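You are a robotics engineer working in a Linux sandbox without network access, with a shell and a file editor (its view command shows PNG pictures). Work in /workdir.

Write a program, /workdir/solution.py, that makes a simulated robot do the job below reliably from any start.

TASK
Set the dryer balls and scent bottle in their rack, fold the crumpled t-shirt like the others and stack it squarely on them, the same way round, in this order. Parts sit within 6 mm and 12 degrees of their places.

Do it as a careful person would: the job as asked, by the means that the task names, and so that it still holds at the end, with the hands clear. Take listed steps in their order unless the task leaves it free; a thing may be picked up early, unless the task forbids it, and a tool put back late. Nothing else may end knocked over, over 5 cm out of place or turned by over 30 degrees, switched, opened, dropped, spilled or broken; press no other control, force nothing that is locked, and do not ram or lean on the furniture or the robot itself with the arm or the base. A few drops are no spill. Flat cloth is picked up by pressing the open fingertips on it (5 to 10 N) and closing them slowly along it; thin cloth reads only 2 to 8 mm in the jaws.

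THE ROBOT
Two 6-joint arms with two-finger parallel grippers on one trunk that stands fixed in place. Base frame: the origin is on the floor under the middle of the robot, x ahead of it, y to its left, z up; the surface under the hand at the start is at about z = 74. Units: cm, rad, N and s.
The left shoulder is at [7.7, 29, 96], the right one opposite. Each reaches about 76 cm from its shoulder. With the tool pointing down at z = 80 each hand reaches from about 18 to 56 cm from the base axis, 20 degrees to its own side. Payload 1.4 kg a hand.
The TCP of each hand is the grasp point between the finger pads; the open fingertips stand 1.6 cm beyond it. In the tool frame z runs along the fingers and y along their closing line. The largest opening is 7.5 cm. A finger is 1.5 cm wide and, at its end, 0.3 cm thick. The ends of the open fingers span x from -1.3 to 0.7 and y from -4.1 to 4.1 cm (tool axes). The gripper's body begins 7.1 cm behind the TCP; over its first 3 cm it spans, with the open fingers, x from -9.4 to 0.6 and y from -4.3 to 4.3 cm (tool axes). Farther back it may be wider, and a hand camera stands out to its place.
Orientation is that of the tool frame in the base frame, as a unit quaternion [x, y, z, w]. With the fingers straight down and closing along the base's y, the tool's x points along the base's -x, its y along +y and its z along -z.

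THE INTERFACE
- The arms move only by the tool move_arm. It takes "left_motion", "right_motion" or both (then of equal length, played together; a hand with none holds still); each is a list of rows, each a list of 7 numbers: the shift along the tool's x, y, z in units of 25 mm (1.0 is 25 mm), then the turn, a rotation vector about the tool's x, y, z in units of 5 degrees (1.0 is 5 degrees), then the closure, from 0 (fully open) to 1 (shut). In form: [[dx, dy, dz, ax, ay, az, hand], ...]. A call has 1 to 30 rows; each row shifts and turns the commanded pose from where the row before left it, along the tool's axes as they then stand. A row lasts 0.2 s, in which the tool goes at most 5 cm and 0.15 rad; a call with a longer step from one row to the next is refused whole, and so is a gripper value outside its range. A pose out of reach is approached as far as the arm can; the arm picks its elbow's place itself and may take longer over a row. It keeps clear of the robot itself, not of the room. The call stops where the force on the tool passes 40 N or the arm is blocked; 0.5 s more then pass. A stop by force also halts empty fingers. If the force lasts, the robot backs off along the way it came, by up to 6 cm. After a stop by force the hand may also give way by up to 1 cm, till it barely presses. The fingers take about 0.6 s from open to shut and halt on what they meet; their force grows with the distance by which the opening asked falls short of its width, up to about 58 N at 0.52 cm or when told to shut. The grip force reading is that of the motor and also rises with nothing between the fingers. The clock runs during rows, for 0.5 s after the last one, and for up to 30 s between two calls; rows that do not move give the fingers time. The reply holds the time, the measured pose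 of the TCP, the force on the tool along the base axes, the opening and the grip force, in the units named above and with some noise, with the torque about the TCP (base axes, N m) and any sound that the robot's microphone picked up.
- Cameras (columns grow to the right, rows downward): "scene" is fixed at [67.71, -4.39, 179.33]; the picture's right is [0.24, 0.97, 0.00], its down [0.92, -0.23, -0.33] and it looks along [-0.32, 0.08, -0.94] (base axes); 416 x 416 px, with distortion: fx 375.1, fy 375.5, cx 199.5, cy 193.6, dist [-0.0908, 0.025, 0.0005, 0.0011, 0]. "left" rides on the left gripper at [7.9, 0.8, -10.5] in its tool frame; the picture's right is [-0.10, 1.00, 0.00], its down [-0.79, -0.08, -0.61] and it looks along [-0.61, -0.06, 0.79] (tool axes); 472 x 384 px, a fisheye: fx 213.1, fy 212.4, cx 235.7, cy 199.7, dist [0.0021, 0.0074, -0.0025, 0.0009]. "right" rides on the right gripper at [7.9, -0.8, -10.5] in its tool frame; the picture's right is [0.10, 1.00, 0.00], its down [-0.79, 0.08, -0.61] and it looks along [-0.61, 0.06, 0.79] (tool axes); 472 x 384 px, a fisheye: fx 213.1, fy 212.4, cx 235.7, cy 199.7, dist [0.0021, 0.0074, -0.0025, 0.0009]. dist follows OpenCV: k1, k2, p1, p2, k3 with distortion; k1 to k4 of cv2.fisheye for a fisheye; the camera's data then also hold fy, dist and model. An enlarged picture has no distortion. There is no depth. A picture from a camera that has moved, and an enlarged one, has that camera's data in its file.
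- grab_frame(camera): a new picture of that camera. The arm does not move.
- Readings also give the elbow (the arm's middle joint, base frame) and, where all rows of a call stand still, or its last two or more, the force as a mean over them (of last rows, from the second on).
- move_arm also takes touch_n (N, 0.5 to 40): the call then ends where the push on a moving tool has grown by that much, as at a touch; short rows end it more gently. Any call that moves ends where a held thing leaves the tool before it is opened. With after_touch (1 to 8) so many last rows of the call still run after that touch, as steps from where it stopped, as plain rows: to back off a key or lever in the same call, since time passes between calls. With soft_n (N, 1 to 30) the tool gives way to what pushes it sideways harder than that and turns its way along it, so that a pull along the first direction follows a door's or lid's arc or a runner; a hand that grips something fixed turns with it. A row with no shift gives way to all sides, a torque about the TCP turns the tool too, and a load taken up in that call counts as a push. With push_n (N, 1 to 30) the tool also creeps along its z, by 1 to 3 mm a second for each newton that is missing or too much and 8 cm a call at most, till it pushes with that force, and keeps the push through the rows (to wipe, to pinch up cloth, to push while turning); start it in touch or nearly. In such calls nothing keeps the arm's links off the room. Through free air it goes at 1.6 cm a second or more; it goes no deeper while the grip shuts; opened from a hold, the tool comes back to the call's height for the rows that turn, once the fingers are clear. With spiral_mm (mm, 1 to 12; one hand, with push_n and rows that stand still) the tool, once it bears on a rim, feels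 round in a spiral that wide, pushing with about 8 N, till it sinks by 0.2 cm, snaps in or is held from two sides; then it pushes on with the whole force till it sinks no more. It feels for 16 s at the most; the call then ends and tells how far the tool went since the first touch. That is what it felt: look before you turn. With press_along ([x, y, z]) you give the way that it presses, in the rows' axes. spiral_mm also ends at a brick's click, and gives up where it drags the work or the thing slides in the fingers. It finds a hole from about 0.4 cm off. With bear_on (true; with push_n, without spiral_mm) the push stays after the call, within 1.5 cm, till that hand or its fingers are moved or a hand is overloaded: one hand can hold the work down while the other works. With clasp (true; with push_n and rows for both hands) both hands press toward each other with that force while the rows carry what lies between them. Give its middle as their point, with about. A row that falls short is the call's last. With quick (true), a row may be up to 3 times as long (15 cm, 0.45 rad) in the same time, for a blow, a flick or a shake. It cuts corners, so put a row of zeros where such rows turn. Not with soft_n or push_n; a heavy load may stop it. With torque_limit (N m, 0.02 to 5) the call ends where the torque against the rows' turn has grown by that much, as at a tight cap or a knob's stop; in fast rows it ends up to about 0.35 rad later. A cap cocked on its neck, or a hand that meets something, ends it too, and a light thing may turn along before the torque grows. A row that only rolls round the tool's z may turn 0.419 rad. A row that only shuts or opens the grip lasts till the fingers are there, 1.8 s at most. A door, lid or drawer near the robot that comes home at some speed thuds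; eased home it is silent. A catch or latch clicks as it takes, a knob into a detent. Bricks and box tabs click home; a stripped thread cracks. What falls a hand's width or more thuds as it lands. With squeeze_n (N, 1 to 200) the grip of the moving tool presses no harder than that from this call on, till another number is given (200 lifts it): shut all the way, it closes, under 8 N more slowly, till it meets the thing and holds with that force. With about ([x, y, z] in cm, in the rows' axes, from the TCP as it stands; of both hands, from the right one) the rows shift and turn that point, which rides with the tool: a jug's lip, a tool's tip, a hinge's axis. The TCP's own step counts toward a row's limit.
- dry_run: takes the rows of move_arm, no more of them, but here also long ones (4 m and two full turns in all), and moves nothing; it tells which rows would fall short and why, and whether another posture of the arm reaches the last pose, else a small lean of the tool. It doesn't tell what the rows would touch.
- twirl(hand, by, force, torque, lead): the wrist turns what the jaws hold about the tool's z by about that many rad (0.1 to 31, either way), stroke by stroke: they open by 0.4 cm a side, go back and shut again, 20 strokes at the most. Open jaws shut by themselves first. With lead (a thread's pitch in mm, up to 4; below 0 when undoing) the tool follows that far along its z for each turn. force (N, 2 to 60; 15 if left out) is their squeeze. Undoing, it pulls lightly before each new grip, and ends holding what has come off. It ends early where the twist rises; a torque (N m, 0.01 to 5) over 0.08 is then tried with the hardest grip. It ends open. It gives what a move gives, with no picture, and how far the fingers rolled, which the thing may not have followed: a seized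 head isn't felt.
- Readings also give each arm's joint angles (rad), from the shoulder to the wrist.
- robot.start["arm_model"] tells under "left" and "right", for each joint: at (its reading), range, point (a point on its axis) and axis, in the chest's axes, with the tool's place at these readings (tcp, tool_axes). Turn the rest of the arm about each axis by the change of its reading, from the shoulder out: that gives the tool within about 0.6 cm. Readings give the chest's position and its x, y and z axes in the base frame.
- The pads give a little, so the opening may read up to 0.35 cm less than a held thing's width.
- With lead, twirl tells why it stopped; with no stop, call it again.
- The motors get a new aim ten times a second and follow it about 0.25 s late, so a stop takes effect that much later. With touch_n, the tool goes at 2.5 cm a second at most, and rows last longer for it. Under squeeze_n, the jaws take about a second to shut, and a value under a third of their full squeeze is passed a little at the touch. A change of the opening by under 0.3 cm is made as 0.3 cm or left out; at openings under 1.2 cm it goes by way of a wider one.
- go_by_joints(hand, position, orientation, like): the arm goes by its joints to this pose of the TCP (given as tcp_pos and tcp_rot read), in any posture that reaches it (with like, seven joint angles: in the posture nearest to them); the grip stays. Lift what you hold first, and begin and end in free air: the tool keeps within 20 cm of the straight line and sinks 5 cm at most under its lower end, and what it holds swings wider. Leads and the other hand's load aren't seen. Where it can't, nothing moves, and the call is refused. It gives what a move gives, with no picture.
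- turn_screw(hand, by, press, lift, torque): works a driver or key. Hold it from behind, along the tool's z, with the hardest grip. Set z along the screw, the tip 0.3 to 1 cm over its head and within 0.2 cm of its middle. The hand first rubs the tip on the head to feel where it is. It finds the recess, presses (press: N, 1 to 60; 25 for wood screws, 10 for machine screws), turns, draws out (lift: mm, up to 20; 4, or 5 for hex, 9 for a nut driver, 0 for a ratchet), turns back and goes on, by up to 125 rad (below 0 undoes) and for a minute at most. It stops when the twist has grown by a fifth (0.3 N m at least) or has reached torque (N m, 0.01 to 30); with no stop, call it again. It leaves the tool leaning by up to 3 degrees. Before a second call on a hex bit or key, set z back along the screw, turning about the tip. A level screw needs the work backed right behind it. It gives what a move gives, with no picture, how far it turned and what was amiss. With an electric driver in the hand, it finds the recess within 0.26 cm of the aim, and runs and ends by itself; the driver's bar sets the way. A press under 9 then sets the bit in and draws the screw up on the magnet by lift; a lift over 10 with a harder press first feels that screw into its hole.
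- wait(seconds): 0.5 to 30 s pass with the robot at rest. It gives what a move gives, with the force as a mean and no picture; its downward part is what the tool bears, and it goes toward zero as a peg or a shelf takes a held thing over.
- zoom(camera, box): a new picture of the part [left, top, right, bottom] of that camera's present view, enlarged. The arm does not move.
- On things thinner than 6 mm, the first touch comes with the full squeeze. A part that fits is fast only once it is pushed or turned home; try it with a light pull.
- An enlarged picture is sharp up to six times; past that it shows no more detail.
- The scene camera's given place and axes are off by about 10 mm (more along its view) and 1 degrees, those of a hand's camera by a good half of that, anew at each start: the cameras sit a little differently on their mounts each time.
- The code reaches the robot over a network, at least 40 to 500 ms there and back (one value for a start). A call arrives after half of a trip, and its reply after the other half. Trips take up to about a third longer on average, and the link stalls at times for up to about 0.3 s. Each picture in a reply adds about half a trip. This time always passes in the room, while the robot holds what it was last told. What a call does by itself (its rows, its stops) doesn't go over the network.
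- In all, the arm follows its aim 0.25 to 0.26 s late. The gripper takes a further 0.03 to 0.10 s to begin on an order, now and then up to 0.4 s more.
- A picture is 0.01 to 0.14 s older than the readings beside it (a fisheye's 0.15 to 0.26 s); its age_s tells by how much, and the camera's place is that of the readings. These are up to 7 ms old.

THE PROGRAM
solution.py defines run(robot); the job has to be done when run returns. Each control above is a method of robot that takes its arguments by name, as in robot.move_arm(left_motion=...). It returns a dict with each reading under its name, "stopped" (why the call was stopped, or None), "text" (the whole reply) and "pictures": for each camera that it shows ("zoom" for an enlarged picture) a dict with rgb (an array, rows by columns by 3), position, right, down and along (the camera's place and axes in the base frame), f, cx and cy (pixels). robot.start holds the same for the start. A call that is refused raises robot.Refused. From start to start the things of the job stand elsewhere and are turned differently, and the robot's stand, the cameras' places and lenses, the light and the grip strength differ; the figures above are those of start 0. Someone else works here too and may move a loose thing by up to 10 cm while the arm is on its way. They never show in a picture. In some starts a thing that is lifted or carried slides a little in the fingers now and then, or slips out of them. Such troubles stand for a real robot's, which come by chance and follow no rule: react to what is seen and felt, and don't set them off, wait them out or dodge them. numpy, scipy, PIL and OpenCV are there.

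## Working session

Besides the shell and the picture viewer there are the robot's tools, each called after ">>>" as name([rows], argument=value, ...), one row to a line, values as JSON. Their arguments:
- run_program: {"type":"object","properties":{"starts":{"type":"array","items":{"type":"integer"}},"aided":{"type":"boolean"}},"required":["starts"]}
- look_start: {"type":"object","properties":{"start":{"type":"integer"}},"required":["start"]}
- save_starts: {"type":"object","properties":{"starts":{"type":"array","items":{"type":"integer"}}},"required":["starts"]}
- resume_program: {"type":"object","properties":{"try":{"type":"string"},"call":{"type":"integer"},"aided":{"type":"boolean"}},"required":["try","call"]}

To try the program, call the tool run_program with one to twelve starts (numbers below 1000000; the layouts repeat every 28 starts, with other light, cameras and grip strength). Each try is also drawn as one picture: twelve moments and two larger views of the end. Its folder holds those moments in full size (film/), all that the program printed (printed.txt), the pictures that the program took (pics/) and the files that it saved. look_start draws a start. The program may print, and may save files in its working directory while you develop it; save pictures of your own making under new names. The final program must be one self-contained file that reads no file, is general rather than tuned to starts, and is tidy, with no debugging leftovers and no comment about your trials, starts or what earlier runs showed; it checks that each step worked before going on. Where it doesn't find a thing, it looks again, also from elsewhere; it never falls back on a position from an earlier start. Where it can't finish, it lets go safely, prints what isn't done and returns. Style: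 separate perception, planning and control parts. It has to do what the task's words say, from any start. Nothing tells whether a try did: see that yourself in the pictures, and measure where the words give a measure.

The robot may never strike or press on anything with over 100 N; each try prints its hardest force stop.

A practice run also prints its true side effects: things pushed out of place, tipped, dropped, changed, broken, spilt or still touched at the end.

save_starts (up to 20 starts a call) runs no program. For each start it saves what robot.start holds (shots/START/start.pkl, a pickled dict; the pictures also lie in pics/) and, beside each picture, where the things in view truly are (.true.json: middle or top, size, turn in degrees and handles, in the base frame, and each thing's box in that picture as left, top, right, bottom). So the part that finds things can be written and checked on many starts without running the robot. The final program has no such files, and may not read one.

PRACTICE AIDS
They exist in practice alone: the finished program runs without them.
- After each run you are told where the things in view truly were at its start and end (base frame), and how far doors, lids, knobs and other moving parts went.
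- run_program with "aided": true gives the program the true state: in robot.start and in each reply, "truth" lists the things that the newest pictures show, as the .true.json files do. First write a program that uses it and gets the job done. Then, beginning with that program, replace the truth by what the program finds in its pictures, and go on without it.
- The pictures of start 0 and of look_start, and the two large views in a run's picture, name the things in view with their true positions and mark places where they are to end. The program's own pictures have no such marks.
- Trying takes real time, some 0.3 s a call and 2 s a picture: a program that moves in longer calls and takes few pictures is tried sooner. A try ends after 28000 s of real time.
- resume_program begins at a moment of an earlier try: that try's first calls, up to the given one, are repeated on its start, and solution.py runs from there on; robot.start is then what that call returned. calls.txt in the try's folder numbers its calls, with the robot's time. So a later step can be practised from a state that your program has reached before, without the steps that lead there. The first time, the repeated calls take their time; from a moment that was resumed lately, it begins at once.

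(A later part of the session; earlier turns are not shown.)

```bash
cd /workdir && cat src/h_fold.py
```

```text
CLOTH_FORCE, CLOTH_THICKNESS = 40.0, 0.1
STRIP_HALF = 9.2
CORNER_DIRECTIONS = ((125.0, 192.0), (90.0, 270.0), (140.0, 230.0), (60.0, 240.0), (120.0, 300.0))


class ClothHands:
    """Pinches cloth that the scene camera has shown, carries it and lets it go."""

    def __init__(self, place):
        self.place, self.arms, self.eyes = place, place.arms, place.eyes
        self.offsets, self.held = {hand: [] for hand in SIDE}, {}

    def offset(self, hand, point):
        """By how much the arm's readings differ from the scene camera's view near a point, as learned at the pinches."""
        known = self.offsets[hand] + [(point + (60.0, 0.0, 0.0), np.zeros(3))]
        weights = [0.7 ** (len(known) - k) / (length((point - spot)[:2]) + 2.0) ** 3 for k, (spot, _) in enumerate(known)]
        return np.average([offset for _, offset in known], axis=0, weights=weights)

    def plan(self, options, waypoints):
        """The score and the pinches of the best carry that the robot allows."""
        for score, pinches, paths in plan_carries(options, waypoints):
            if len(pinches) == 1 or self.arms.keep_apart(paths):
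                return score, pinches
        return -math.inf, None

    def sight(self, hand, shirt, spot):
        """Where a spot of the shirt lies in the arm's readings, told by the shirt's rim in the picture from above."""
        view, guess = self.eyes.hand(hand), self.offset(hand, spot) * (1, 1, 0)
        rim = shirt.rim[length(shirt.rim - spot[:2]) < 18.0]
        seen, turn, match = register(view, at(rim, CLOTH_Z) + guess, shirt.outward(rim), spot + guess,
                                     np.array([1.3, 1.3, 0.8, 0.06, 0.06, 0.05]), 0.5)
        tip = view.tool.pos + view.tool.rot @ FINGERTIP
        log('   sight', hand, spot[:2], 'guess', guess, 'offset', tip + (seen - tip) @ turn - spot, '%.2f' % match)  #D
        if match < 0.55:
            raise Trouble("the shirt does not lie where it did")
        return tip + (seen - tip) @ turn

    def miss(self, hand, shirt, pinch):
        """The way along the table from the fingertips, which bear on it, to the spot that they are to pinch."""
        view = self.eyes.hand(hand)
        tip = view.tool.pos + view.tool.rot @ fingertip(pinch.pose.rot)
        distances = length(shirt.rim - pinch.spot[:2])
        rim = shirt.rim[distances < distances.min() + 5.0]
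        seen, _, match = register(view, tip + at(rim - pinch.spot[:2], 0.3), shirt.outward(rim), tip,
                                  np.array([0.9, 0.9, 0.15, 0.04, 0.04, 0.05]), 1.0)
        log('   miss', hand, seen - tip, '%.2f' % match, 'z %.1f' % tip[2])  #D
        return (seen - tip) * (1, 1, 0) * (match > 0.5)

    def tip(self, hand, pinch):
        pose = self.arms.pose(hand)
        return pose.pos + pose.rot @ fingertip(pinch.pose.rot)

    def touch(self, shirt, pinches, aims):
        """Brings the fingertips down on their spots. Mends the aims, which are in the arms' readings, where they miss."""
        arms, hands = self.arms, list(aims)
        for last_try in (False, False, True):
            above = {hand: arms.pose(hand).pos - self.tip(hand, pinches[hand]) + aims[hand] + 2.0 * UP for hand in hands}
            arms.shift({hand: above[hand] - arms.pose(hand).pos for hand in hands})
            arms.settle(above, 0.35, 2, (1, 1, 0))
            arms.press(hands, 2.0)
            for hand in hands[:]:
                miss, tip, spot = self.miss(hand, shirt, pinches[hand]), self.tip(hand, pinches[hand]), pinches[hand].spot
                self.offsets[hand].append((spot, tip + miss - 0.4 * UP - spot))
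                aims[hand] = at(aims[hand] + miss, tip[2])
                if length(miss) < 0.65 or last_try:
                    hands.remove(hand)
            if not hands:
                return
            arms.shift({hand: (3.2 + arms.lag(hand)) * UP for hand in hands})

    def pinch(self, shirt, pinches, opening=3.5):
        arms = self.arms
        if not pinches:
            raise Trouble("the hands cannot reach the shirt")
        arms.park([hand for hand in SIDE if hand not in pinches])
        arms.plan_opening(pinches, opening)
        log('  pinch', {h: (p.spot[:2], int(p.yaw), p.tilt, round(float(p.score), 1)) for h, p in pinches.items()})  #D
        arms.travel({hand: shifted(pinch.pose, self.offset(hand, pinch.spot) + 4.0 * UP) for hand, pinch in pinches.items()})
        aims = {hand: self.sight(hand, shirt, pinch.spot) for hand, pinch in pinches.items()}
        self.held = dict(pinches)
        for wider in (0.5, 1.2, None):
            self.touch(shirt, pinches, aims)
            arms.shut(aims, CLOTH_FORCE)
            log('   shut', [arms.opening(h) for h in aims])  #D
            aims = {hand: aim for hand, aim in aims.items() if arms.opening(hand) < CLOTH_THICKNESS}
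            if not aims or not wider:
                break
            arms.shift({hand: (3.2 + arms.lag(hand)) * UP for hand in aims})
            arms.set_opening(aims, opening + wider)
        self.check()

    def check(self):
        for hand in self.held:
            if self.arms.opening(hand) < CLOTH_THICKNESS:
                raise Trouble(f"the {hand} hand holds no cloth")

    def carry(self, waypoints, step=3.0, settle=False):
        paths = {}
        for hand, pinch in self.held.items():
            ahead = [Waypoint(point + self.offset(hand, point), turn, lean) for point, turn, lean in waypoints[hand]]
            paths[hand] = follow(hand, pinch, ahead)[0] or follow(hand, pinch, waypoints[hand])[0]
            if paths[hand] is None:
                raise Trouble(f"the {hand} arm cannot carry the shirt there")
        self.arms.move(paths, step)
        if settle:
            self.arms.settle({hand: path[-1].pos for hand, path in paths.items()}, 0.45, 1, (1, 1, 0))
        log('   carried', {h: (self.arms.pose(h).pos - p[-1].pos, self.arms.opening(h)) for h, p in paths.items()})  #D
        self.check()

    def release(self, onward=(0.0, 0.0), opening=2.7):
        """Lets go and rises; moving onward meanwhile lays the pinched edge down."""
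        hands, self.held = list(self.held), {}
        if hands:
            self.arms.set_opening(hands, opening)
            self.arms.shift({hand: at(onward, 5.0) for hand in hands})


class Folding:
    """Spreads the shirt, folds it and stacks it on the pile."""

    def __init__(self, place):
        self.place, self.arms, self.eyes, self.hands = place, place.arms, place.eyes, ClothHands(place)
        self.site = self.frame = None
        self.shakes = 0

    def run(self):
        place = self.place
        place.cloth = np.zeros((0, 2))
        place.find_pile()
        self.site = Site(place.table, place.rack, place.pile, self.eyes.scene())
        self.spread()
        self.fold_sides()
        self.fold_in_half()
        self.stack()
        return []

    def edge_options(self, hand, shirt, near, inside, slack=20):
        """The pinches that take the shirt's rim near a place, so far inside it."""
        rim = shirt.nearest(near)
        outward = shirt.outward(rim)
        return pinch_options(hand, at(rim - inside * outward, TABLE_Z), angle_of(outward), slack, self.place.obstacles())

    # Spreading

    def spread(self):
        """Lays the shirt out flat and face down, with the collar toward the robot."""
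        for _ in range(5):
            mark('spread', self)  #D
            shirt = self.place.look_at_shirt()
            collar, misfit = find_collar(shirt)
            log('shirt', shirt.centre, 'area %.0f collar' % shirt.area, collar.origin, '%.0f %.2f' % (collar.heading, misfit), shirt.face_up, ts())  #D
            try:
                if misfit > 0.3:
                    self.shake_out(shirt)
                    continue
                self.frame = body_frame(shirt, collar)
                if not shirt.face_up and lies_flat(shirt, self.frame) and abs(wrap(self.frame.heading)) < 60:
                    return
                self.lay_by_shoulders(shirt, collar)
            except Trouble as trouble:
                print(f"Spreading the shirt: {trouble}.")
                self.hands.release()
        raise Trouble("the shirt could not be spread out")

    def plan_lay(self, options, goals, lay, width=None):
        """The pinches and the goal of the first lay that the arms can make."""
        if all(options.values()):
            start, apart = bar_frame({hand: options[hand][0].spot for hand in SIDE})
            for goal in goals * int(abs(wrap(start.heading)) < 80):
                stations = hoist_stations(start, goal, lay) + lay_stations(goal, lay)
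                widths = [apart] * len(HOIST) + [max(apart, width or apart)] * len(lay)
                waypoints = {hand: [bar_waypoints([station], wide, start.heading)[hand][0] for station, wide in zip(stations, widths)]
                             for hand in SIDE}
                pinches = self.hands.plan(options, waypoints)[1]
                if pinches:
                    return pinches, goal
        return None, None

    def shake_out(self, shirt):
        """Lifts the heap by two corners, draws them apart and lays it down away from the robot."""
        hands, corners = self.hands, shirt.corners()
        for attempt in range(len(CORNER_DIRECTIONS)):
            directions = CORNER_DIRECTIONS[(self.shakes + attempt) % len(CORNER_DIRECTIONS)]
            options = {hand: self.edge_options(hand, shirt, corners[(corners @ unit(direction)).argmax()], 0.9, 50)
                       for hand, direction in zip(SIDE, directions)}
            pinches, goal = self.plan_lay(options, self.site.for_shaking()[:2], LAY_AWAY, SHAKE_WIDTH)
            if pinches:
                break
        hands.pinch(shirt, pinches, 3.0)
        self.shakes += attempt + 1
        start, width = bar_frame({hand: pinch.spot for hand, pinch in pinches.items()})
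        hoist = hoist_stations(start, goal, LAY_AWAY)
        hands.carry(bar_waypoints(hoist, width, start.heading), 4.0)
        while width < SHAKE_WIDTH:
            before, step = self.span(), min(7.0, SHAKE_WIDTH - width)
            hands.carry(bar_waypoints(hoist[-1:], width + step, start.heading))
            if self.span() - before < step - 2.2:
                width = self.span() - 1.0
                break
            width += step
        hands.carry(bar_waypoints(lay_stations(goal, LAY_AWAY), width, start.heading), 4.0)
        hands.release(opening=3.0)

    def span(self):
        return length(self.arms.pose("left").pos - self.arms.pose("right").pos)

    def lay_by_shoulders(self, shirt, collar):
        """Lifts the shirt by its shoulders and lays it down toward the robot, which leaves it face down."""
        hands, face = self.hands, -1.0 if shirt.face_up else 1.0
        options = {hand: self.edge_options(hand, shirt, collar.world((3.4, face * side * SHOULDER_GRIP)), 0.5, 30)
                   for hand, side in SIDE.items()}
        pinches, goal = self.plan_lay(options, self.site.for_folding(), LAY_TOWARD)
        if pinches is None:
            return self.shake_out(shirt)
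        hands.pinch(shirt, pinches)
        start, width = bar_frame({hand: pinch.spot for hand, pinch in pinches.items()})
        hands.carry(bar_waypoints(hoist_stations(start, goal, LAY_TOWARD), width + 0.3, start.heading), 4.0)
        hands.carry(bar_waypoints(lay_stations(goal, LAY_TOWARD), width + 0.3, start.heading))
        hands.release(-3.0 * unit(goal.heading), 3.0)

    # Folding

    def fold_flap(self, shirt, grip, side, lift, drop):
        """Turns the cloth at a place (in the shirt's frame) over the line that is to be the strip's edge on that side."""
        frame, plans = self.frame, []
        start, end = frame.world(grip), frame.world((grip[0], side * 2 * STRIP_HALF - grip[1]))
        waypoints = flap_waypoints(start, end, lift, drop)
        for hand in SIDE:
            options = pinch_options(hand, at(start, TABLE_Z), frame.heading + 90, 30, self.place.obstacles())
            plans.append(self.hands.plan({hand: options}, {hand: waypoints}))
        pinches = max(plans, key=first)[1]
        self.hands.pinch(shirt, pinches)
        self.hands.carry({hand: waypoints for hand in pinches}, 2.0, settle=True)
        self.hands.release(-1.0 * side * frame.axes[1])

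    def fold_sides(self):
        mark('sides', self)  #D
        shirt, frame = self.place.look_at_shirt(), self.frame
        for side in (1, -1):
            ahead = shirt.end(frame, side * 12.0) - 3.0
            self.fold_flap(shirt, (ahead, shirt.sides(frame, ahead)[int(side > 0)] - side), side, 4.5, 1.2)
            shirt = self.place.look_at_shirt()
        for side in (1, -1):
            rim = frame.local(shirt.rim)
            outermost = rim[side * rim[:, 1] > (side * rim[:, 1]).max() - 1.0].mean(axis=0)
            self.fold_flap(shirt, outermost - (0.0, 0.6 * side), side, 7.0, 1.5)
            shirt = self.place.look_at_shirt()
        log('strip', np.array([shirt.sides(frame, a) for a in range(5, 43, 5)]).T, ts())  #D

    def fold_in_half(self):
        mark('half', self)  #D
        hands, shirt = self.hands, self.place.look_at_shirt()
        collar, misfit = find_collar(shirt, 8.0)
        frame = body_frame(shirt, collar)
        lift = [(2.3, 79.0, 0.0), (0.5, 86.0, 0.3), (-0.5, 93.0, 0.3)]
        options = {hand: self.edge_options(hand, shirt, collar.world((1.5, side * NECK_GRIP)), 0.4) for hand, side in SIDE.items()}
        hands.pinch(shirt, hands.plan(options, neck_waypoints(frame, lift + half_fold_stations(29.0)))[1])
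        hands.carry(neck_waypoints(frame, lift))
        raised_shirt = find_shirt(self.eyes.zoom(frame.world((22.0, 0.0)), 24.0), frame.world((22.0, 0.0)), 26.0, self.place.pile)
        hem = np.array([raised_shirt.end(frame, across) for across in (-6.0, 0.0, 6.0)])
        log('   hem', hem, raised_shirt.sides(frame, hem.min() - 2), ts())  #D
        hands.carry(neck_waypoints(frame, half_fold_stations(hem.mean() - 0.3)), settle=True)
        hands.release(2.0 * unit(frame.heading), 2.3)
        self.frame = Frame(frame.world((hem.mean() - 9.0, 0.0)), frame.heading)

    # Stacking

    def stack(self):
        mark('stack', self)  #D
        place, hands = self.place, self.hands
        place.look_at_pile(14.0)
        shirt = place.look_at_shirt()
        package, misses = snap_frame(shirt, Frame(shirt.centre, self.frame.heading), spaced(FOLDED_OUTLINE, 1.0)[0])
        log('package', package.origin, '%.1f' % package.heading, 'miss %.1f %.1f' % (misses.mean(), misses.max()), package.local(shirt.rim).min(0), package.local(shirt.rim).max(0), ts())  #D
        waypoints = {"right": drag_waypoints(package, place.pile)}
        options = pinch_options("right", at(package.world(CORNER_GRIP), TABLE_Z), package.heading + angle_of(CORNER_GRIP), 10,
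                                place.obstacles())
        hands.pinch(shirt, hands.plan({"right": options}, waypoints)[1], 4.5)
        hands.offsets["right"].append((at(place.pile.origin, TABLE_Z), np.zeros(3)))
        hands.carry(waypoints, settle=True)
        self.arms.shift({"right": -1.0 * UP})
        hands.release(opening=3.7)
        mark('stacked', self)  #D
        self.arms.travel({"right": lookout("right", at(place.pile.origin, PILE_Z), 20.0)})
        self.eyes.hand("right")
        log('end', ts(), te())  #D
        self.arms.park()
```

```bash
cd /workdir && cat src/e_plan_cloth.py src/f_control.py src/d_plan.py
```

```text
PINCH_TILTS = (0, 12, -12, 24, -24, 31, -31, 38, -38, 44)
EASINGS = sorted(itertools.product(range(-20, 101, 4), (0, 12, 24)), key=lambda ease: abs(ease[0]) + 1.5 * ease[1])
HANG_Z = 116.0
HOIST = ((84.0, 0.1, 0.03), (94.0, 0.45, 0.15), (104.0, 0.8, 0.3), (113.0, 1.0, 0.45), (HANG_Z, 1.0, 0.6), (HANG_Z, 1.0, 1.0))
LAY_AWAY = ((-35.0, 110.5, 0), (-20.0, 88.5, 0), (-8.0, 79.7, 0), (0.0, 77.8, 0))
LAY_TOWARD = ((43.5, 112.0, 0), (34.5, 100.0, 0), (24.0, 90.0, 20), (11.5, 80.0, 25), (3.0, 75.5, 25))
SHAKE_WIDTH, SHOULDER_GRIP, NECK_GRIP = 35.0, 11.5, 7.3
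CORNER_GRIP = np.array([-9.2, -7.4])
ONTO_PILE = ((-1.0, 24.0, 77.5), (1.0, 16.0, 83.0), (4.0, 7.0, 88.0), (4.0, -1.0, 89.0), (1.0, -6.0, 88.0), (-5.0, -7.8, 84.0),
             (*CORNER_GRIP, 80.0))
TRAIL = 16.0

Pinch = namedtuple("Pinch", "score spot pose yaw tilt")
Waypoint = namedtuple("Waypoint", "point turn lean")


def fingertip(rot):
    """The point between the fingertips (tool axes) that meets the table first."""
    return FINGERTIP - (np.clip(5 * rot[2, 0], -1.0, 1.0), 0.0, 0.0)


def pinch_options(hand, spot, across, slack, obstacles):
    """The ways for a hand to pinch cloth at a spot, closing along the direction across, give or take slack."""
    out, options = at(unit(bearing(hand, spot)), 0.0), []
    for side, turn, tilt in itertools.product((-90, 90), range(-slack, slack + 1, 10), PINCH_TILTS):
        yaw = across + side + turn
        rot = attitude(yaw, tilt * unit(yaw))
        pose = Pose(spot - rot @ fingertip(rot), rot)
        if all(reachable(hand, shifted(pose, shift)) for shift in (0.7 * out - 2 * UP, 4 * UP - out, 4 * UP)):
            room = min(clearance(pose, 4.0, obstacles), 1.0)
            ease = 0.012 * abs(tilt) + 0.0006 * turn ** 2 + 0.001 * abs(wrap(yaw - bearing(hand, spot)))
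            options += [Pinch(room - ease, spot, pose, yaw, tilt)] * int(room > -1.0)
    return options


def follow(hand, pinch, waypoints):
    """The poses that lead the pinched cloth through the waypoints, and by how much they have to lean and turn aside.

    A waypoint without a lean keeps the tilt of the pinch. Gives None for the poses if one is out of reach."""
    poses, strain = [], 0.0
    for point, turn, lean in waypoints:
        heading = bearing(hand, point)
        for extra, give in EASINGS:
            yaw = pinch.yaw + turn - give * np.sign(wrap(pinch.yaw + turn - heading))
            rot = attitude(yaw, (pinch.tilt * unit(yaw) if lean is None else lean) + extra * unit(heading))
            pose = Pose(point - rot @ fingertip(pinch.pose.rot), rot)
            if reachable(hand, pose, 0.05) and clearance(pose, 0.0, np.zeros((0, 4))) > 0.5:
                poses.append(pose)
                strain += (abs(extra) + 1.5 * give) / len(waypoints)
                break
        else:
            return None, math.inf
    return poses, strain


def plan_carries(options, waypoints, count=8):
    """The best choices of a pinch for each hand with which it can follow its waypoints: lists of pinches and paths."""
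    hands, paths, plans = list(options), {}, []
    if not all(options.values()):
        return []
    scores = sum(np.ix_(*([pinch.score for pinch in options[hand]] for hand in hands)))
    if len(hands) == 2:
        (a, ra), (b, rb) = (map(np.array, zip(*(arm_balls(hand, pinch.pose) for pinch in options[hand]))) for hand in hands)
        gaps = (length(a[:, None, :, None] - b[:, None]) - ra[0][:, None] - rb[0]).min(axis=(2, 3))
        scores = scores + 0.4 * np.minimum(gaps, 3.5)
    for index in zip(*np.unravel_index(np.argsort(-scores, axis=None)[:400], scores.shape)):
        for hand, k in zip(hands, index):
            if (hand, k) not in paths and len(paths) < 60:
                paths[hand, k] = follow(hand, options[hand][k], waypoints[hand])
        found = [paths.get(key, (None, 0.0)) for key in zip(hands, index)]
        if all(poses for poses, _ in found):
            pinches = {hand: options[hand][k] for hand, k in zip(hands, index)}
            ways = {hand: [pinches[hand].pose] + poses for hand, (poses, _) in zip(hands, found)}
            gap = min(map(arm_gap, ways["left"], ways["right"])) if len(hands) == 2 else 3.5
            plans.append((scores[index] + 0.4 * min(gap, 3.5) - 0.01 * sum(map(last, found)), pinches, ways))
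            if len(plans) >= 4 * count:
                break
    return sorted(plans, key=first, reverse=True)[:count]


def bar_frame(spots):
    """The frame between two pinched spots, with the left hand's on its left, and their distance."""
    way = (spots["left"] - spots["right"])[:2]
    return Frame((spots["left"] + spots["right"]) / 2, angle_of(way) - 90), length(way)


def bar_waypoints(stations, width, heading):
    """Both hands' waypoints for stations of frame, height and lean, from pinches made with the bar at this heading."""
    return {hand: [Waypoint(at(frame.world((0.0, side * width / 2)), z), wrap(frame.heading - heading), lean * unit(frame.heading))
                   for frame, z, lean in stations] for hand, side in SIDE.items()}


def hoist_stations(start, goal, lay):
    """Stations that lift the bar from its start to where a lay into the goal frame begins."""
    way, turn = goal.world((lay[0][0], 0.0)) - start.origin, wrap(goal.heading - start.heading)
    return [(Frame(start.origin + moved * way, start.heading + turned * turn), z, 0) for z, turned, moved in HOIST]


def lay_stations(goal, lay):
    return [(Frame(goal.world((ahead, 0.0)), goal.heading), z, lean) for ahead, z, lean in lay]


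def flap_waypoints(start, end, lift, drop):
    """An arc that turns a flap over and ends by drop above the cloth."""
    lift = min(lift, 0.42 * length(end - start))
    return [Waypoint(at(start + (end - start) * (1 - math.cos(math.pi * share)) / 2,
                        TABLE_Z + 0.6 + lift * math.sin(math.pi * share) + drop * share), 0.0, None)
            for share in (0.2, 0.4, 0.6, 0.8, 1.0)]


def neck_waypoints(frame, stations):
    """Both hands' waypoints at the neck, for stations of distance along the shirt, height and share of the wrist's turn."""
    return {hand: [Waypoint(at(frame.world((ahead, side * (NECK_GRIP - 0.9))), z), 18.0 * side * share, None)
                   for ahead, z, share in stations] for hand, side in SIDE.items()}


def half_fold_stations(end):
    """The arc that carries the raised neck over the fold, down to so far along the shirt."""
    arc = [(end - 20.5 + 20.0 * math.sin(angle), 75.5 + 18.0 * math.cos(angle), 0.3 + 0.55 * math.sin(angle))
           for angle in np.radians([10, 30, 55, 75])]
    return arc + [(end, 76.0, 1.0)]


def drag_waypoints(package, pile):
    """The way that draws a folded shirt by its corner onto the pile; the hand turns as the shirt trails behind it."""
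    points = [at(package.world(CORNER_GRIP), TABLE_Z + 2.0)]
    route = [at(pile.world(point[:2]), point[2]) for point in ONTO_PILE]
    points += route[int(pile.local(points[0])[1] < ONTO_PILE[0][1] + 3.0):]
    start = trail = package.heading + angle_of(CORNER_GRIP)
    waypoints = [Waypoint(points[0], 0.0, np.zeros(2))]
        count = int(length(b - a) / 9.0) + 1
        for share in np.arange(1, count + 1) / count:
            for _ in range(10):
                trail += math.degrees(math.sin(math.radians(angle_of(b - a) - trail)) * length((b - a)[:2]) / (10 * count * TRAIL))
            waypoints.append(Waypoint(a + share * (b - a), trail - start, np.zeros(2)))
    log('   trail ends %.1f off' % wrap(trail - pile.heading - angle_of(CORNER_GRIP)))  #D
    return waypoints


class Site:
    """Chooses where on the table the shirt is laid: clear of the rack and the pile, in reach and in view."""

    def __init__(self, table, rack, pile, camera):
        self.table, self.rack, self.pile, self.camera = table, rack, pile, camera

    def _best(self, x_range, margins):
        grid = np.moveaxis(np.mgrid[x_range[0]:x_range[1]:1.5, -48:20:1.5, -30:61:5], 0, -1).reshape(-1, 3)
        c, s = (wave(np.radians(grid[:, 2:])) for wave in (np.cos, np.sin))

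        def world(points):
            x, y = np.reshape(points, (-1, 2)).T
            return grid[:, None, :2] + np.stack([c * x - s * y, s * x + c * y], axis=-1)

        terms = np.array([term.min(axis=1) for term in margins(world)])
        scores = -1.5 * np.log(np.exp(-np.maximum(terms, -40) / 1.5).sum(axis=0)) - 0.015 * np.abs(grid[:, 2] - 5)
        frames = []
        for index in np.argsort(-scores)[:600]:
            if len(frames) < 5 and all(length((grid[index] - (*f.origin, f.heading)) * (1, 1, 0.3)) > 3.0 for f in frames):
                if not frames: log('   site', grid[index], terms[:, index])  #D
                frames.append(Frame(grid[index, :2], grid[index, 2]))
        return frames

    def _room(self, points):
        return np.minimum(self.rack.distance(points, RACK_SIZE), self.pile.distance(points, PILE_SIZE)) - 1.0

    def _in_view(self, points):
        pixels = self.camera.pixels(at(points, TABLE_Z))
        return 0.3 * np.minimum(pixels, self.camera.lit.shape[::-1] - pixels).min(axis=-1) + 3.0

    def for_shaking(self):
        """Frames in which a lay away from the robot may end."""
        cover = np.array([(x, y) for x in (-28, -19, -10, 0) for y in (-1, -0.5, 0, 0.5, 1)]) * (1, 21)
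        cover[:5, 1] *= 0.55

        def margins(world):
            yield self._room(world(cover))
            yield self._in_view(world(cover))
            yield world([(-29, -8), (-29, 8)])[..., 0] - max(self.table.near + 1.0, 24.0)
            yield self.table.far - world(cover[-5:])[..., 0]
            for hand, side in SIDE.items():
                yield 67.5 - stretch(hand, world((0.0, side * SHAKE_WIDTH / 2)))
                yield world((LAY_AWAY[0][0], side * SHAKE_WIDTH / 2))[..., 0] - 25.0
        return self._best((46, 75), margins)

    def for_folding(self):
        """Frames for the flat shirt."""
        cover = np.vstack([spaced(SHIRT_OUTLINE, 4.0)[0], list(itertools.product((12, 22, 32), (-8, 0, 8)))])

        def either(points):
            return np.minimum(stretch("left", points), stretch("right", points))

        def margins(world):
            yield self._room(world(cover))
            yield self._in_view(world(cover[::2]))
            yield world([(2.0, -NECK_GRIP), (2.0, NECK_GRIP)])[..., 0] - max(self.table.near + 1.5, 23.5)
            yield self.table.far - world(cover[::2])[..., 0]
            yield 66.0 - either(world([(39.5, -14.3), (39.5, 14.3), (15.0, -22.0), (15.0, 22.0)]))
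            for hand, side in SIDE.items():
                yield 73.0 - stretch(hand, world((LAY_TOWARD[0][0], side * SHOULDER_GRIP)))
                yield 66.0 - stretch(hand, world([(30.0, side * NECK_GRIP), (2.0, side * NECK_GRIP)]))
        return self._best((20, 42), margins)


# ----------------------------------------------------------------------------------------------
# Control
# ----------------------------------------------------------------------------------------------

FULL_OPENING = 7.5


class Arms:
    """Moves the hands. The rows of move_arm are relative, so it keeps track of the commanded poses."""

    def __init__(self, robot):
        self.robot, self.reading = robot, robot.start
        self.aim = {hand: self.pose(hand) for hand in SIDE}
        self.closure = {hand: 0.0 for hand in SIDE}
        self.unsure = set(SIDE)

    def pose(self, hand):
        return Pose(np.array(self.reading[hand + "_tcp_pos"]), Rotation.from_quat(self.reading[hand + "_tcp_rot"]).as_matrix())

    def opening(self, hand):
        return self.reading[hand + "_opening"]

    def load(self, hand):
        """The upward push on the hand, in N."""
        return self.reading[hand + "_ft_force"][2]

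    def lag(self, hand):
        """How far the hand stays above its commanded height."""
        return self.pose(hand).pos[2] - self.aim[hand].pos[2]

    def _motions(self, rows):
        return {hand + "_motion": [[*map(float, row), self.closure[hand]] for row in rows[hand]] for hand in rows}

    def keep_apart(self, paths):
        """Whether the robot lets the two hands follow these paths together, coming down on their starts."""
        ways = {hand: [self.aim[hand]] + route(hand, self.aim[hand], path[0]) + path[1:] for hand, path in paths.items()}
        reply = self.robot.dry_run(**self._motions({hand: rows_between(way) for hand, way in ways.items()}))
        if "every" not in reply["text"]: log('   dry', reply["text"][:130])  #D
        return "other arm" not in reply["text"]

    def _send(self, rows, **options):
        self.reading = self.robot.move_arm(**self._motions(rows), **options)
        if self.reading["stopped"] or "push_n" in options:
            log('   !! STOP', self.reading["stopped"], {h: self.pose(h).pos for h in rows})  #D
            self.aim.update({hand: self.pose(hand) for hand in rows})
            self.unsure.update(rows)

    def _short_row(self):
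        """The number of the row that fell short of its pose in the last call, or None."""
        notes = [value for name, value in self.reading.items() if "out of reach" in name]
        if notes: log('   !! SHORT', {k: v for k, v in self.reading.items() if "out of reach" in k}, {h: self.pose(h).pos for h in SIDE})  #D
        return min((int(number) for note in notes for number in re.findall(r"\d+", note)[:1]), default=None)

    def move(self, paths, step=4.5):
        """Leads the hands along their paths, in step with each other."""
        tracks = weave(self.aim, paths, step)
        for start in range(0, min(map(len, tracks.values())) - 1, 30):
            parts = {hand: track[start:start + 31] for hand, track in tracks.items()}
            self._send({hand: rows_between(part) for hand, part in parts.items()})
            stop = self.reading["stopped"]
            if stop and "blocked" in stop and all(length(self.aim[hand].pos - paths[hand][-1].pos) < 1.5 for hand in paths):
                return
            if stop:
                raise Trouble("the arm was " + stop.split(";")[0])
            short = self._short_row()
            self.aim.update({hand: part[min(short or 30, len(part) - 1)] for hand, part in parts.items()})
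            if short:
                self.unsure.update(parts)
                raise Trouble("the arm fell short of a pose")

    def shift(self, shifts, step=3.0):
        self.move({hand: [shifted(self.aim[hand], shift)] for hand, shift in shifts.items()}, step)

    def travel(self, goals, height=SAFE_Z):
        self.move({hand: route(hand, self.aim[hand], goal, height) for hand, goal in goals.items()})

    def settle(self, places, tolerance=0.3, tries=3, axes=(1, 1, 1)):
        """Moves the command on till the soft arms have truly brought their TCPs to the places."""
        for _ in range(tries):
            errors = {hand: (place - self.pose(hand).pos) * axes for hand, place in places.items()}
            errors = {hand: error for hand, error in errors.items() if length(error) > tolerance}
            if errors:
                self.shift({hand: error * min(1.0, 4.0 / length(error)) for hand, error in errors.items()})

    def press(self, hands, height):
        """Lowers the hands, which have just come down to this height over the table, till they bear on it with some 6 N.

        A far arm is softer, and its hand would slide outward."""
        free = {hand: self.lag(hand) for hand in hands}
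        give = {hand: np.interp(stretch(hand, self.aim[hand].pos), (40.0, 54.0), (1.1, 1.6)) for hand in hands}
        inward = {hand: np.interp(stretch(hand, self.aim[hand].pos), (45.0, 66.0), (0.0, -0.8)) for hand in hands}
        self.shift({hand: at(inward[hand] * unit(bearing(hand, self.aim[hand].pos)), -height - give[hand]) for hand in hands}, 1.2)
        for _ in range(4):
            missing = {hand: give[hand] - max(self.lag(hand) - free[hand], 0.0) for hand in hands}
            if max(missing.values()) > 0.4:
                self.shift({hand: -(depth + 0.1) * UP for hand, depth in missing.items() if depth > 0.4}, 1.0)
        log('   press', {h: '%.1f lag %.1f F %.0f' % (free[h], self.lag(h), self.load(h)) for h in hands})  #D

    def plan_opening(self, hands, opening):
        """Has the fingers go to this opening with the next move."""
        self.closure.update({hand: round(1 - opening / FULL_OPENING, 3) for hand in hands})

    def set_opening(self, hands, opening, **options):
        self.plan_opening(hands, opening)
        self._send({hand: np.zeros((1, 6)) for hand in hands}, **options)

    def shut(self, hands, force):
        self.set_opening(hands, 0.0, squeeze_n=force)

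    def park(self, hands=tuple(SIDE)):
        """Takes the hands out of the way and out of the scene camera's view."""
        away = [hand for hand in hands if length(self.aim[hand].pos - park_pose(hand).pos) > 0.5]
        if away:
            self.travel({hand: park_pose(hand) for hand in away})
        for hand in self.unsure & set(hands):
            pose = park_pose(hand)
            self.reading = self.robot.go_by_joints(hand=hand, position=pose.pos.tolist(),
                                                   orientation=Rotation.from_matrix(pose.rot).as_quat().tolist(),
                                                   like=list(self.reading[hand + "_joint angles"]))
            self.aim[hand] = pose
            self.unsure.discard(hand)


# ----------------------------------------------------------------------------------------------
# Planning
# ----------------------------------------------------------------------------------------------

SAFE_Z = 87.5
EXTRA_LEANS = sorted(range(-56, 104, 2), key=abs)
TILTS = sorted(range(-40, 52, 4), key=abs)
BALL_HOLD = np.array([-0.3, 0.0, 0.3])
BOTTLE_HOLD, BOTTLE_WAIST, BOTTLE_SLANT = np.array([-0.3, 0.0, 0.0]), 4.0, 14
FINGER_POINTS = np.array([(-1.1, 1.4), (0.5, 1.4), (0.4, -0.5), (-2.6, -0.5), (0.4, -2.5), (-2.0, -2.5), (-4.5, -2.5),
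                          (0.4, -5.0), (-3.2, -5.0), (-7.0, -5.0)])

Grip = namedtuple("Grip", "score pose tilt")


def shifted(pose, shift):
    return Pose(pose.pos + shift, pose.rot)


def raised(pose, height):
    return shifted(pose, (0.0, 0.0, height))


def solve(hand, point, yaw=None, lean=(0.0, 0.0), hold=(0.0, 0.0, 0.0), margin=0.06):
    """The pose that brings the tool's point hold to a place, with as much more lean as the arm needs, or None."""
    point, heading = np.asarray(point, float), bearing(hand, point)
    for extra in EXTRA_LEANS:
        rot = attitude(heading if yaw is None else yaw, lean + extra * unit(heading))
        pose = Pose(point - rot @ hold, rot)
        if reachable(hand, pose, margin):
            return pose
    return None


def blend(hand, start, end, shares, polar=False, margin=0.03):
    """Poses between two poses, turning the way that the wrist can; with polar, on an arc round the arm's axis."""
    (yaw, lean), (end_yaw, end_lean) = yaw_and_lean(start.rot), yaw_and_lean(end.rot)
    heading, end_heading = bearing(hand, start.pos), bearing(hand, end.pos)
    turn = wrap(end_heading - heading) + wrap(end_yaw - end_heading) - wrap(yaw - heading)
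    poses = []
    for share in shares:
        point = start.pos + share * (end.pos - start.pos)
        if polar:
            out = (1 - share) * stretch(hand, start.pos) + share * stretch(hand, end.pos)
            point[:2] = arm_base(hand) + out * unit(heading + share * wrap(end_heading - heading))
        poses.append(solve(hand, point, yaw + share * turn, lean + share * (end_lean - lean), margin=margin))
        if poses[-1] is None:
            raise Trouble(f"the {hand} arm cannot reach {np.round(point)}")
    return poses


def rows_between(poses):
    """The shifts and turns of move_arm that lead through the poses."""
    return np.array([np.append((b.pos - a.pos) @ a.rot / 2.5, Rotation.from_matrix(a.rot.T @ b.rot).as_rotvec(degrees=True) / 5)
                     for a, b in zip(poses, poses[1:])])


def weave(starts, paths, step, margin=0.03):
    """For each hand its pose at every row; the hands pass the poses of their paths together."""
    tracks = {hand: [starts[hand]] for hand in paths}
    for ends in zip(*paths.values()):
        count = 1
        while True:
            shares = np.arange(1, count + 1) / count
            legs = {hand: blend(hand, tracks[hand][-1], end, shares, margin=margin) for hand, end in zip(paths, ends)}
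            rows = np.vstack([rows_between(tracks[hand][-1:] + leg) for hand, leg in legs.items()])
            excess = max(length(rows[:, :3]).max() * 2.5 / step, length(rows[:, 3:]).max() * 5 / 8.2)
            if excess <= 1:
                break
            count = max(count + 1, int(count * min(excess, 2.0 if count > 1 else 60.0)))
            if count > 90 and margin > -0.02:
                return weave(starts, paths, step, margin - 0.03)
            if count > 90:
                raise Trouble("no smooth way for the arm")
        for hand, leg in legs.items():
            tracks[hand] += leg
    return tracks


def route(hand, start, end, height=SAFE_Z):
    """A path that rises clear of the things on the table, swings round the arm's axis and comes down."""
    above_start, above_end = (raised(pose, max(0.0, height - pose.pos[2])) for pose in (start, end))
    return [above_start] + blend(hand, above_start, above_end, (0.25, 0.5, 0.75, 1.0), polar=True) + [end]


def park_pose(hand):
    return Pose(np.array([20.0, 57.0 * SIDE[hand], 96.0]), attitude(60.0 * SIDE[hand]))


def lookout(hand, point, distance=15.0):
    """A pose from which the hand's camera has a free view round a point."""
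    for extra in range(0, 30, 3):
        pose = solve(hand, point, hold=(3.0, 0.0, distance + extra), margin=0.1)
        if pose is not None and pose.pos[2] > SAFE_Z - 1:
            return pose
    return solve(hand, at(arm_base(hand) + 50 * unit(bearing(hand, point)), 98.0), lean=30 * unit(bearing(hand, point)))


def posts(places, top, radius):
    """Upright obstacles with round tops, as rows of x, y, the height of the top's centre and the radius."""
    places = np.reshape(places, (-1, 2))
    return np.column_stack([places, np.full(len(places), top - radius), np.full(len(places), radius)])


def clearance(pose, opening, obstacles):
    """The least gap between the hand and the obstacles or, but for the fingers, the table."""
    fingers = np.vstack([np.insert(FINGER_POINTS, 1, side * (opening / 2 + 0.25), axis=1) for side in (-1, 1)])
    body, body_radii = (values[1:] for values in hand_balls(pose))
    points = np.vstack([pose.pos + fingers @ pose.rot.T, body])
    radii = np.append(np.full(len(fingers), 0.3), body_radii + 0.5)
    gaps = np.hypot(length(points[:, None, :2] - obstacles[:, :2]), np.maximum(points[:, 2:] - obstacles[:, 2], 0))
    return min((gaps - radii[:, None] - obstacles[:, 3]).min(initial=9.0), (body[:, 2] - body_radii).min() - TABLE_Z)


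def grip_poses(hand, point, hold, yaws, tilts, rise=7.0):
    """For each yaw, the pose with the first of these tilts about the closing line that the arm reaches with ease."""
    out = at(unit(bearing(hand, point)), 0.0)
    for yaw in yaws:
        for tilt in tilts:
            rot = attitude(yaw, tilt * unit(yaw))
            pose = Pose(point - rot @ hold, rot)
            if all(reachable(hand, shifted(pose, s)) for s in (out - (0, 0, 1), -out, (0, 0, rise))):
                yield pose, yaw, tilt
                break


def best_grip(hand, point, hold, opening, obstacles, tilts=TILTS, failed=()):
    """The grip at a point that keeps best clear of the obstacles and of failed poses, with little tilt and roll, or None."""
    heading, grips = bearing(hand, point), []
    for pose, yaw, tilt in grip_poses(hand, point, hold, heading + np.arange(-100, 101, 10), tilts):
        alike = sum(length(pose.pos - other.pos) < 3.0 and np.trace(pose.rot.T @ other.rot) > 2.7 for other in failed)
        ease = -0.02 * abs(tilt) - 0.003 * abs(yaw - heading) - 0.6 * alike - 0.2 * max(0.0, 4.5 - body_gap(pose))
        grips.append(Grip(min(clearance(pose, opening, obstacles), 1.6) + ease, pose, tilt))
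    return max(grips, key=first, default=None)


def bottle_grips(hand, source, target, obstacles, failed, slant=0):
    """The score and the grips that take the upright bottle from one foot point to another, with a slant there, or None."""
    pairs = []
    for tilt in TILTS:
        take = best_grip(hand, source + BOTTLE_WAIST * UP, BOTTLE_HOLD, 6.0, obstacles, [tilt], failed)
        put = take and best_grip(hand, target + BOTTLE_WAIST * UP, BOTTLE_HOLD, 4.0, obstacles, [tilt + slant], failed)
        if put:
            pairs.append((min(take.score, put.score + 0.02 * slant), take, put))
    return max(pairs, key=first, default=None)


def relay_spots(table, obstacles):
    """Free places on the table that both hands reach, the best first."""
    spots = np.moveaxis(np.mgrid[max(table.near + 7, 30):56:2, -20:21:2], 0, -1).reshape(-1, 2)
    room = (length(spots[:, None] - obstacles[:, :2]) - obstacles[:, 3]).min(axis=1)
    cost = np.maximum(np.maximum(stretch("left", spots), stretch("right", spots)), 44) - 4 * np.minimum(room, 8)
    return spots[np.argsort(cost)][:40]
```

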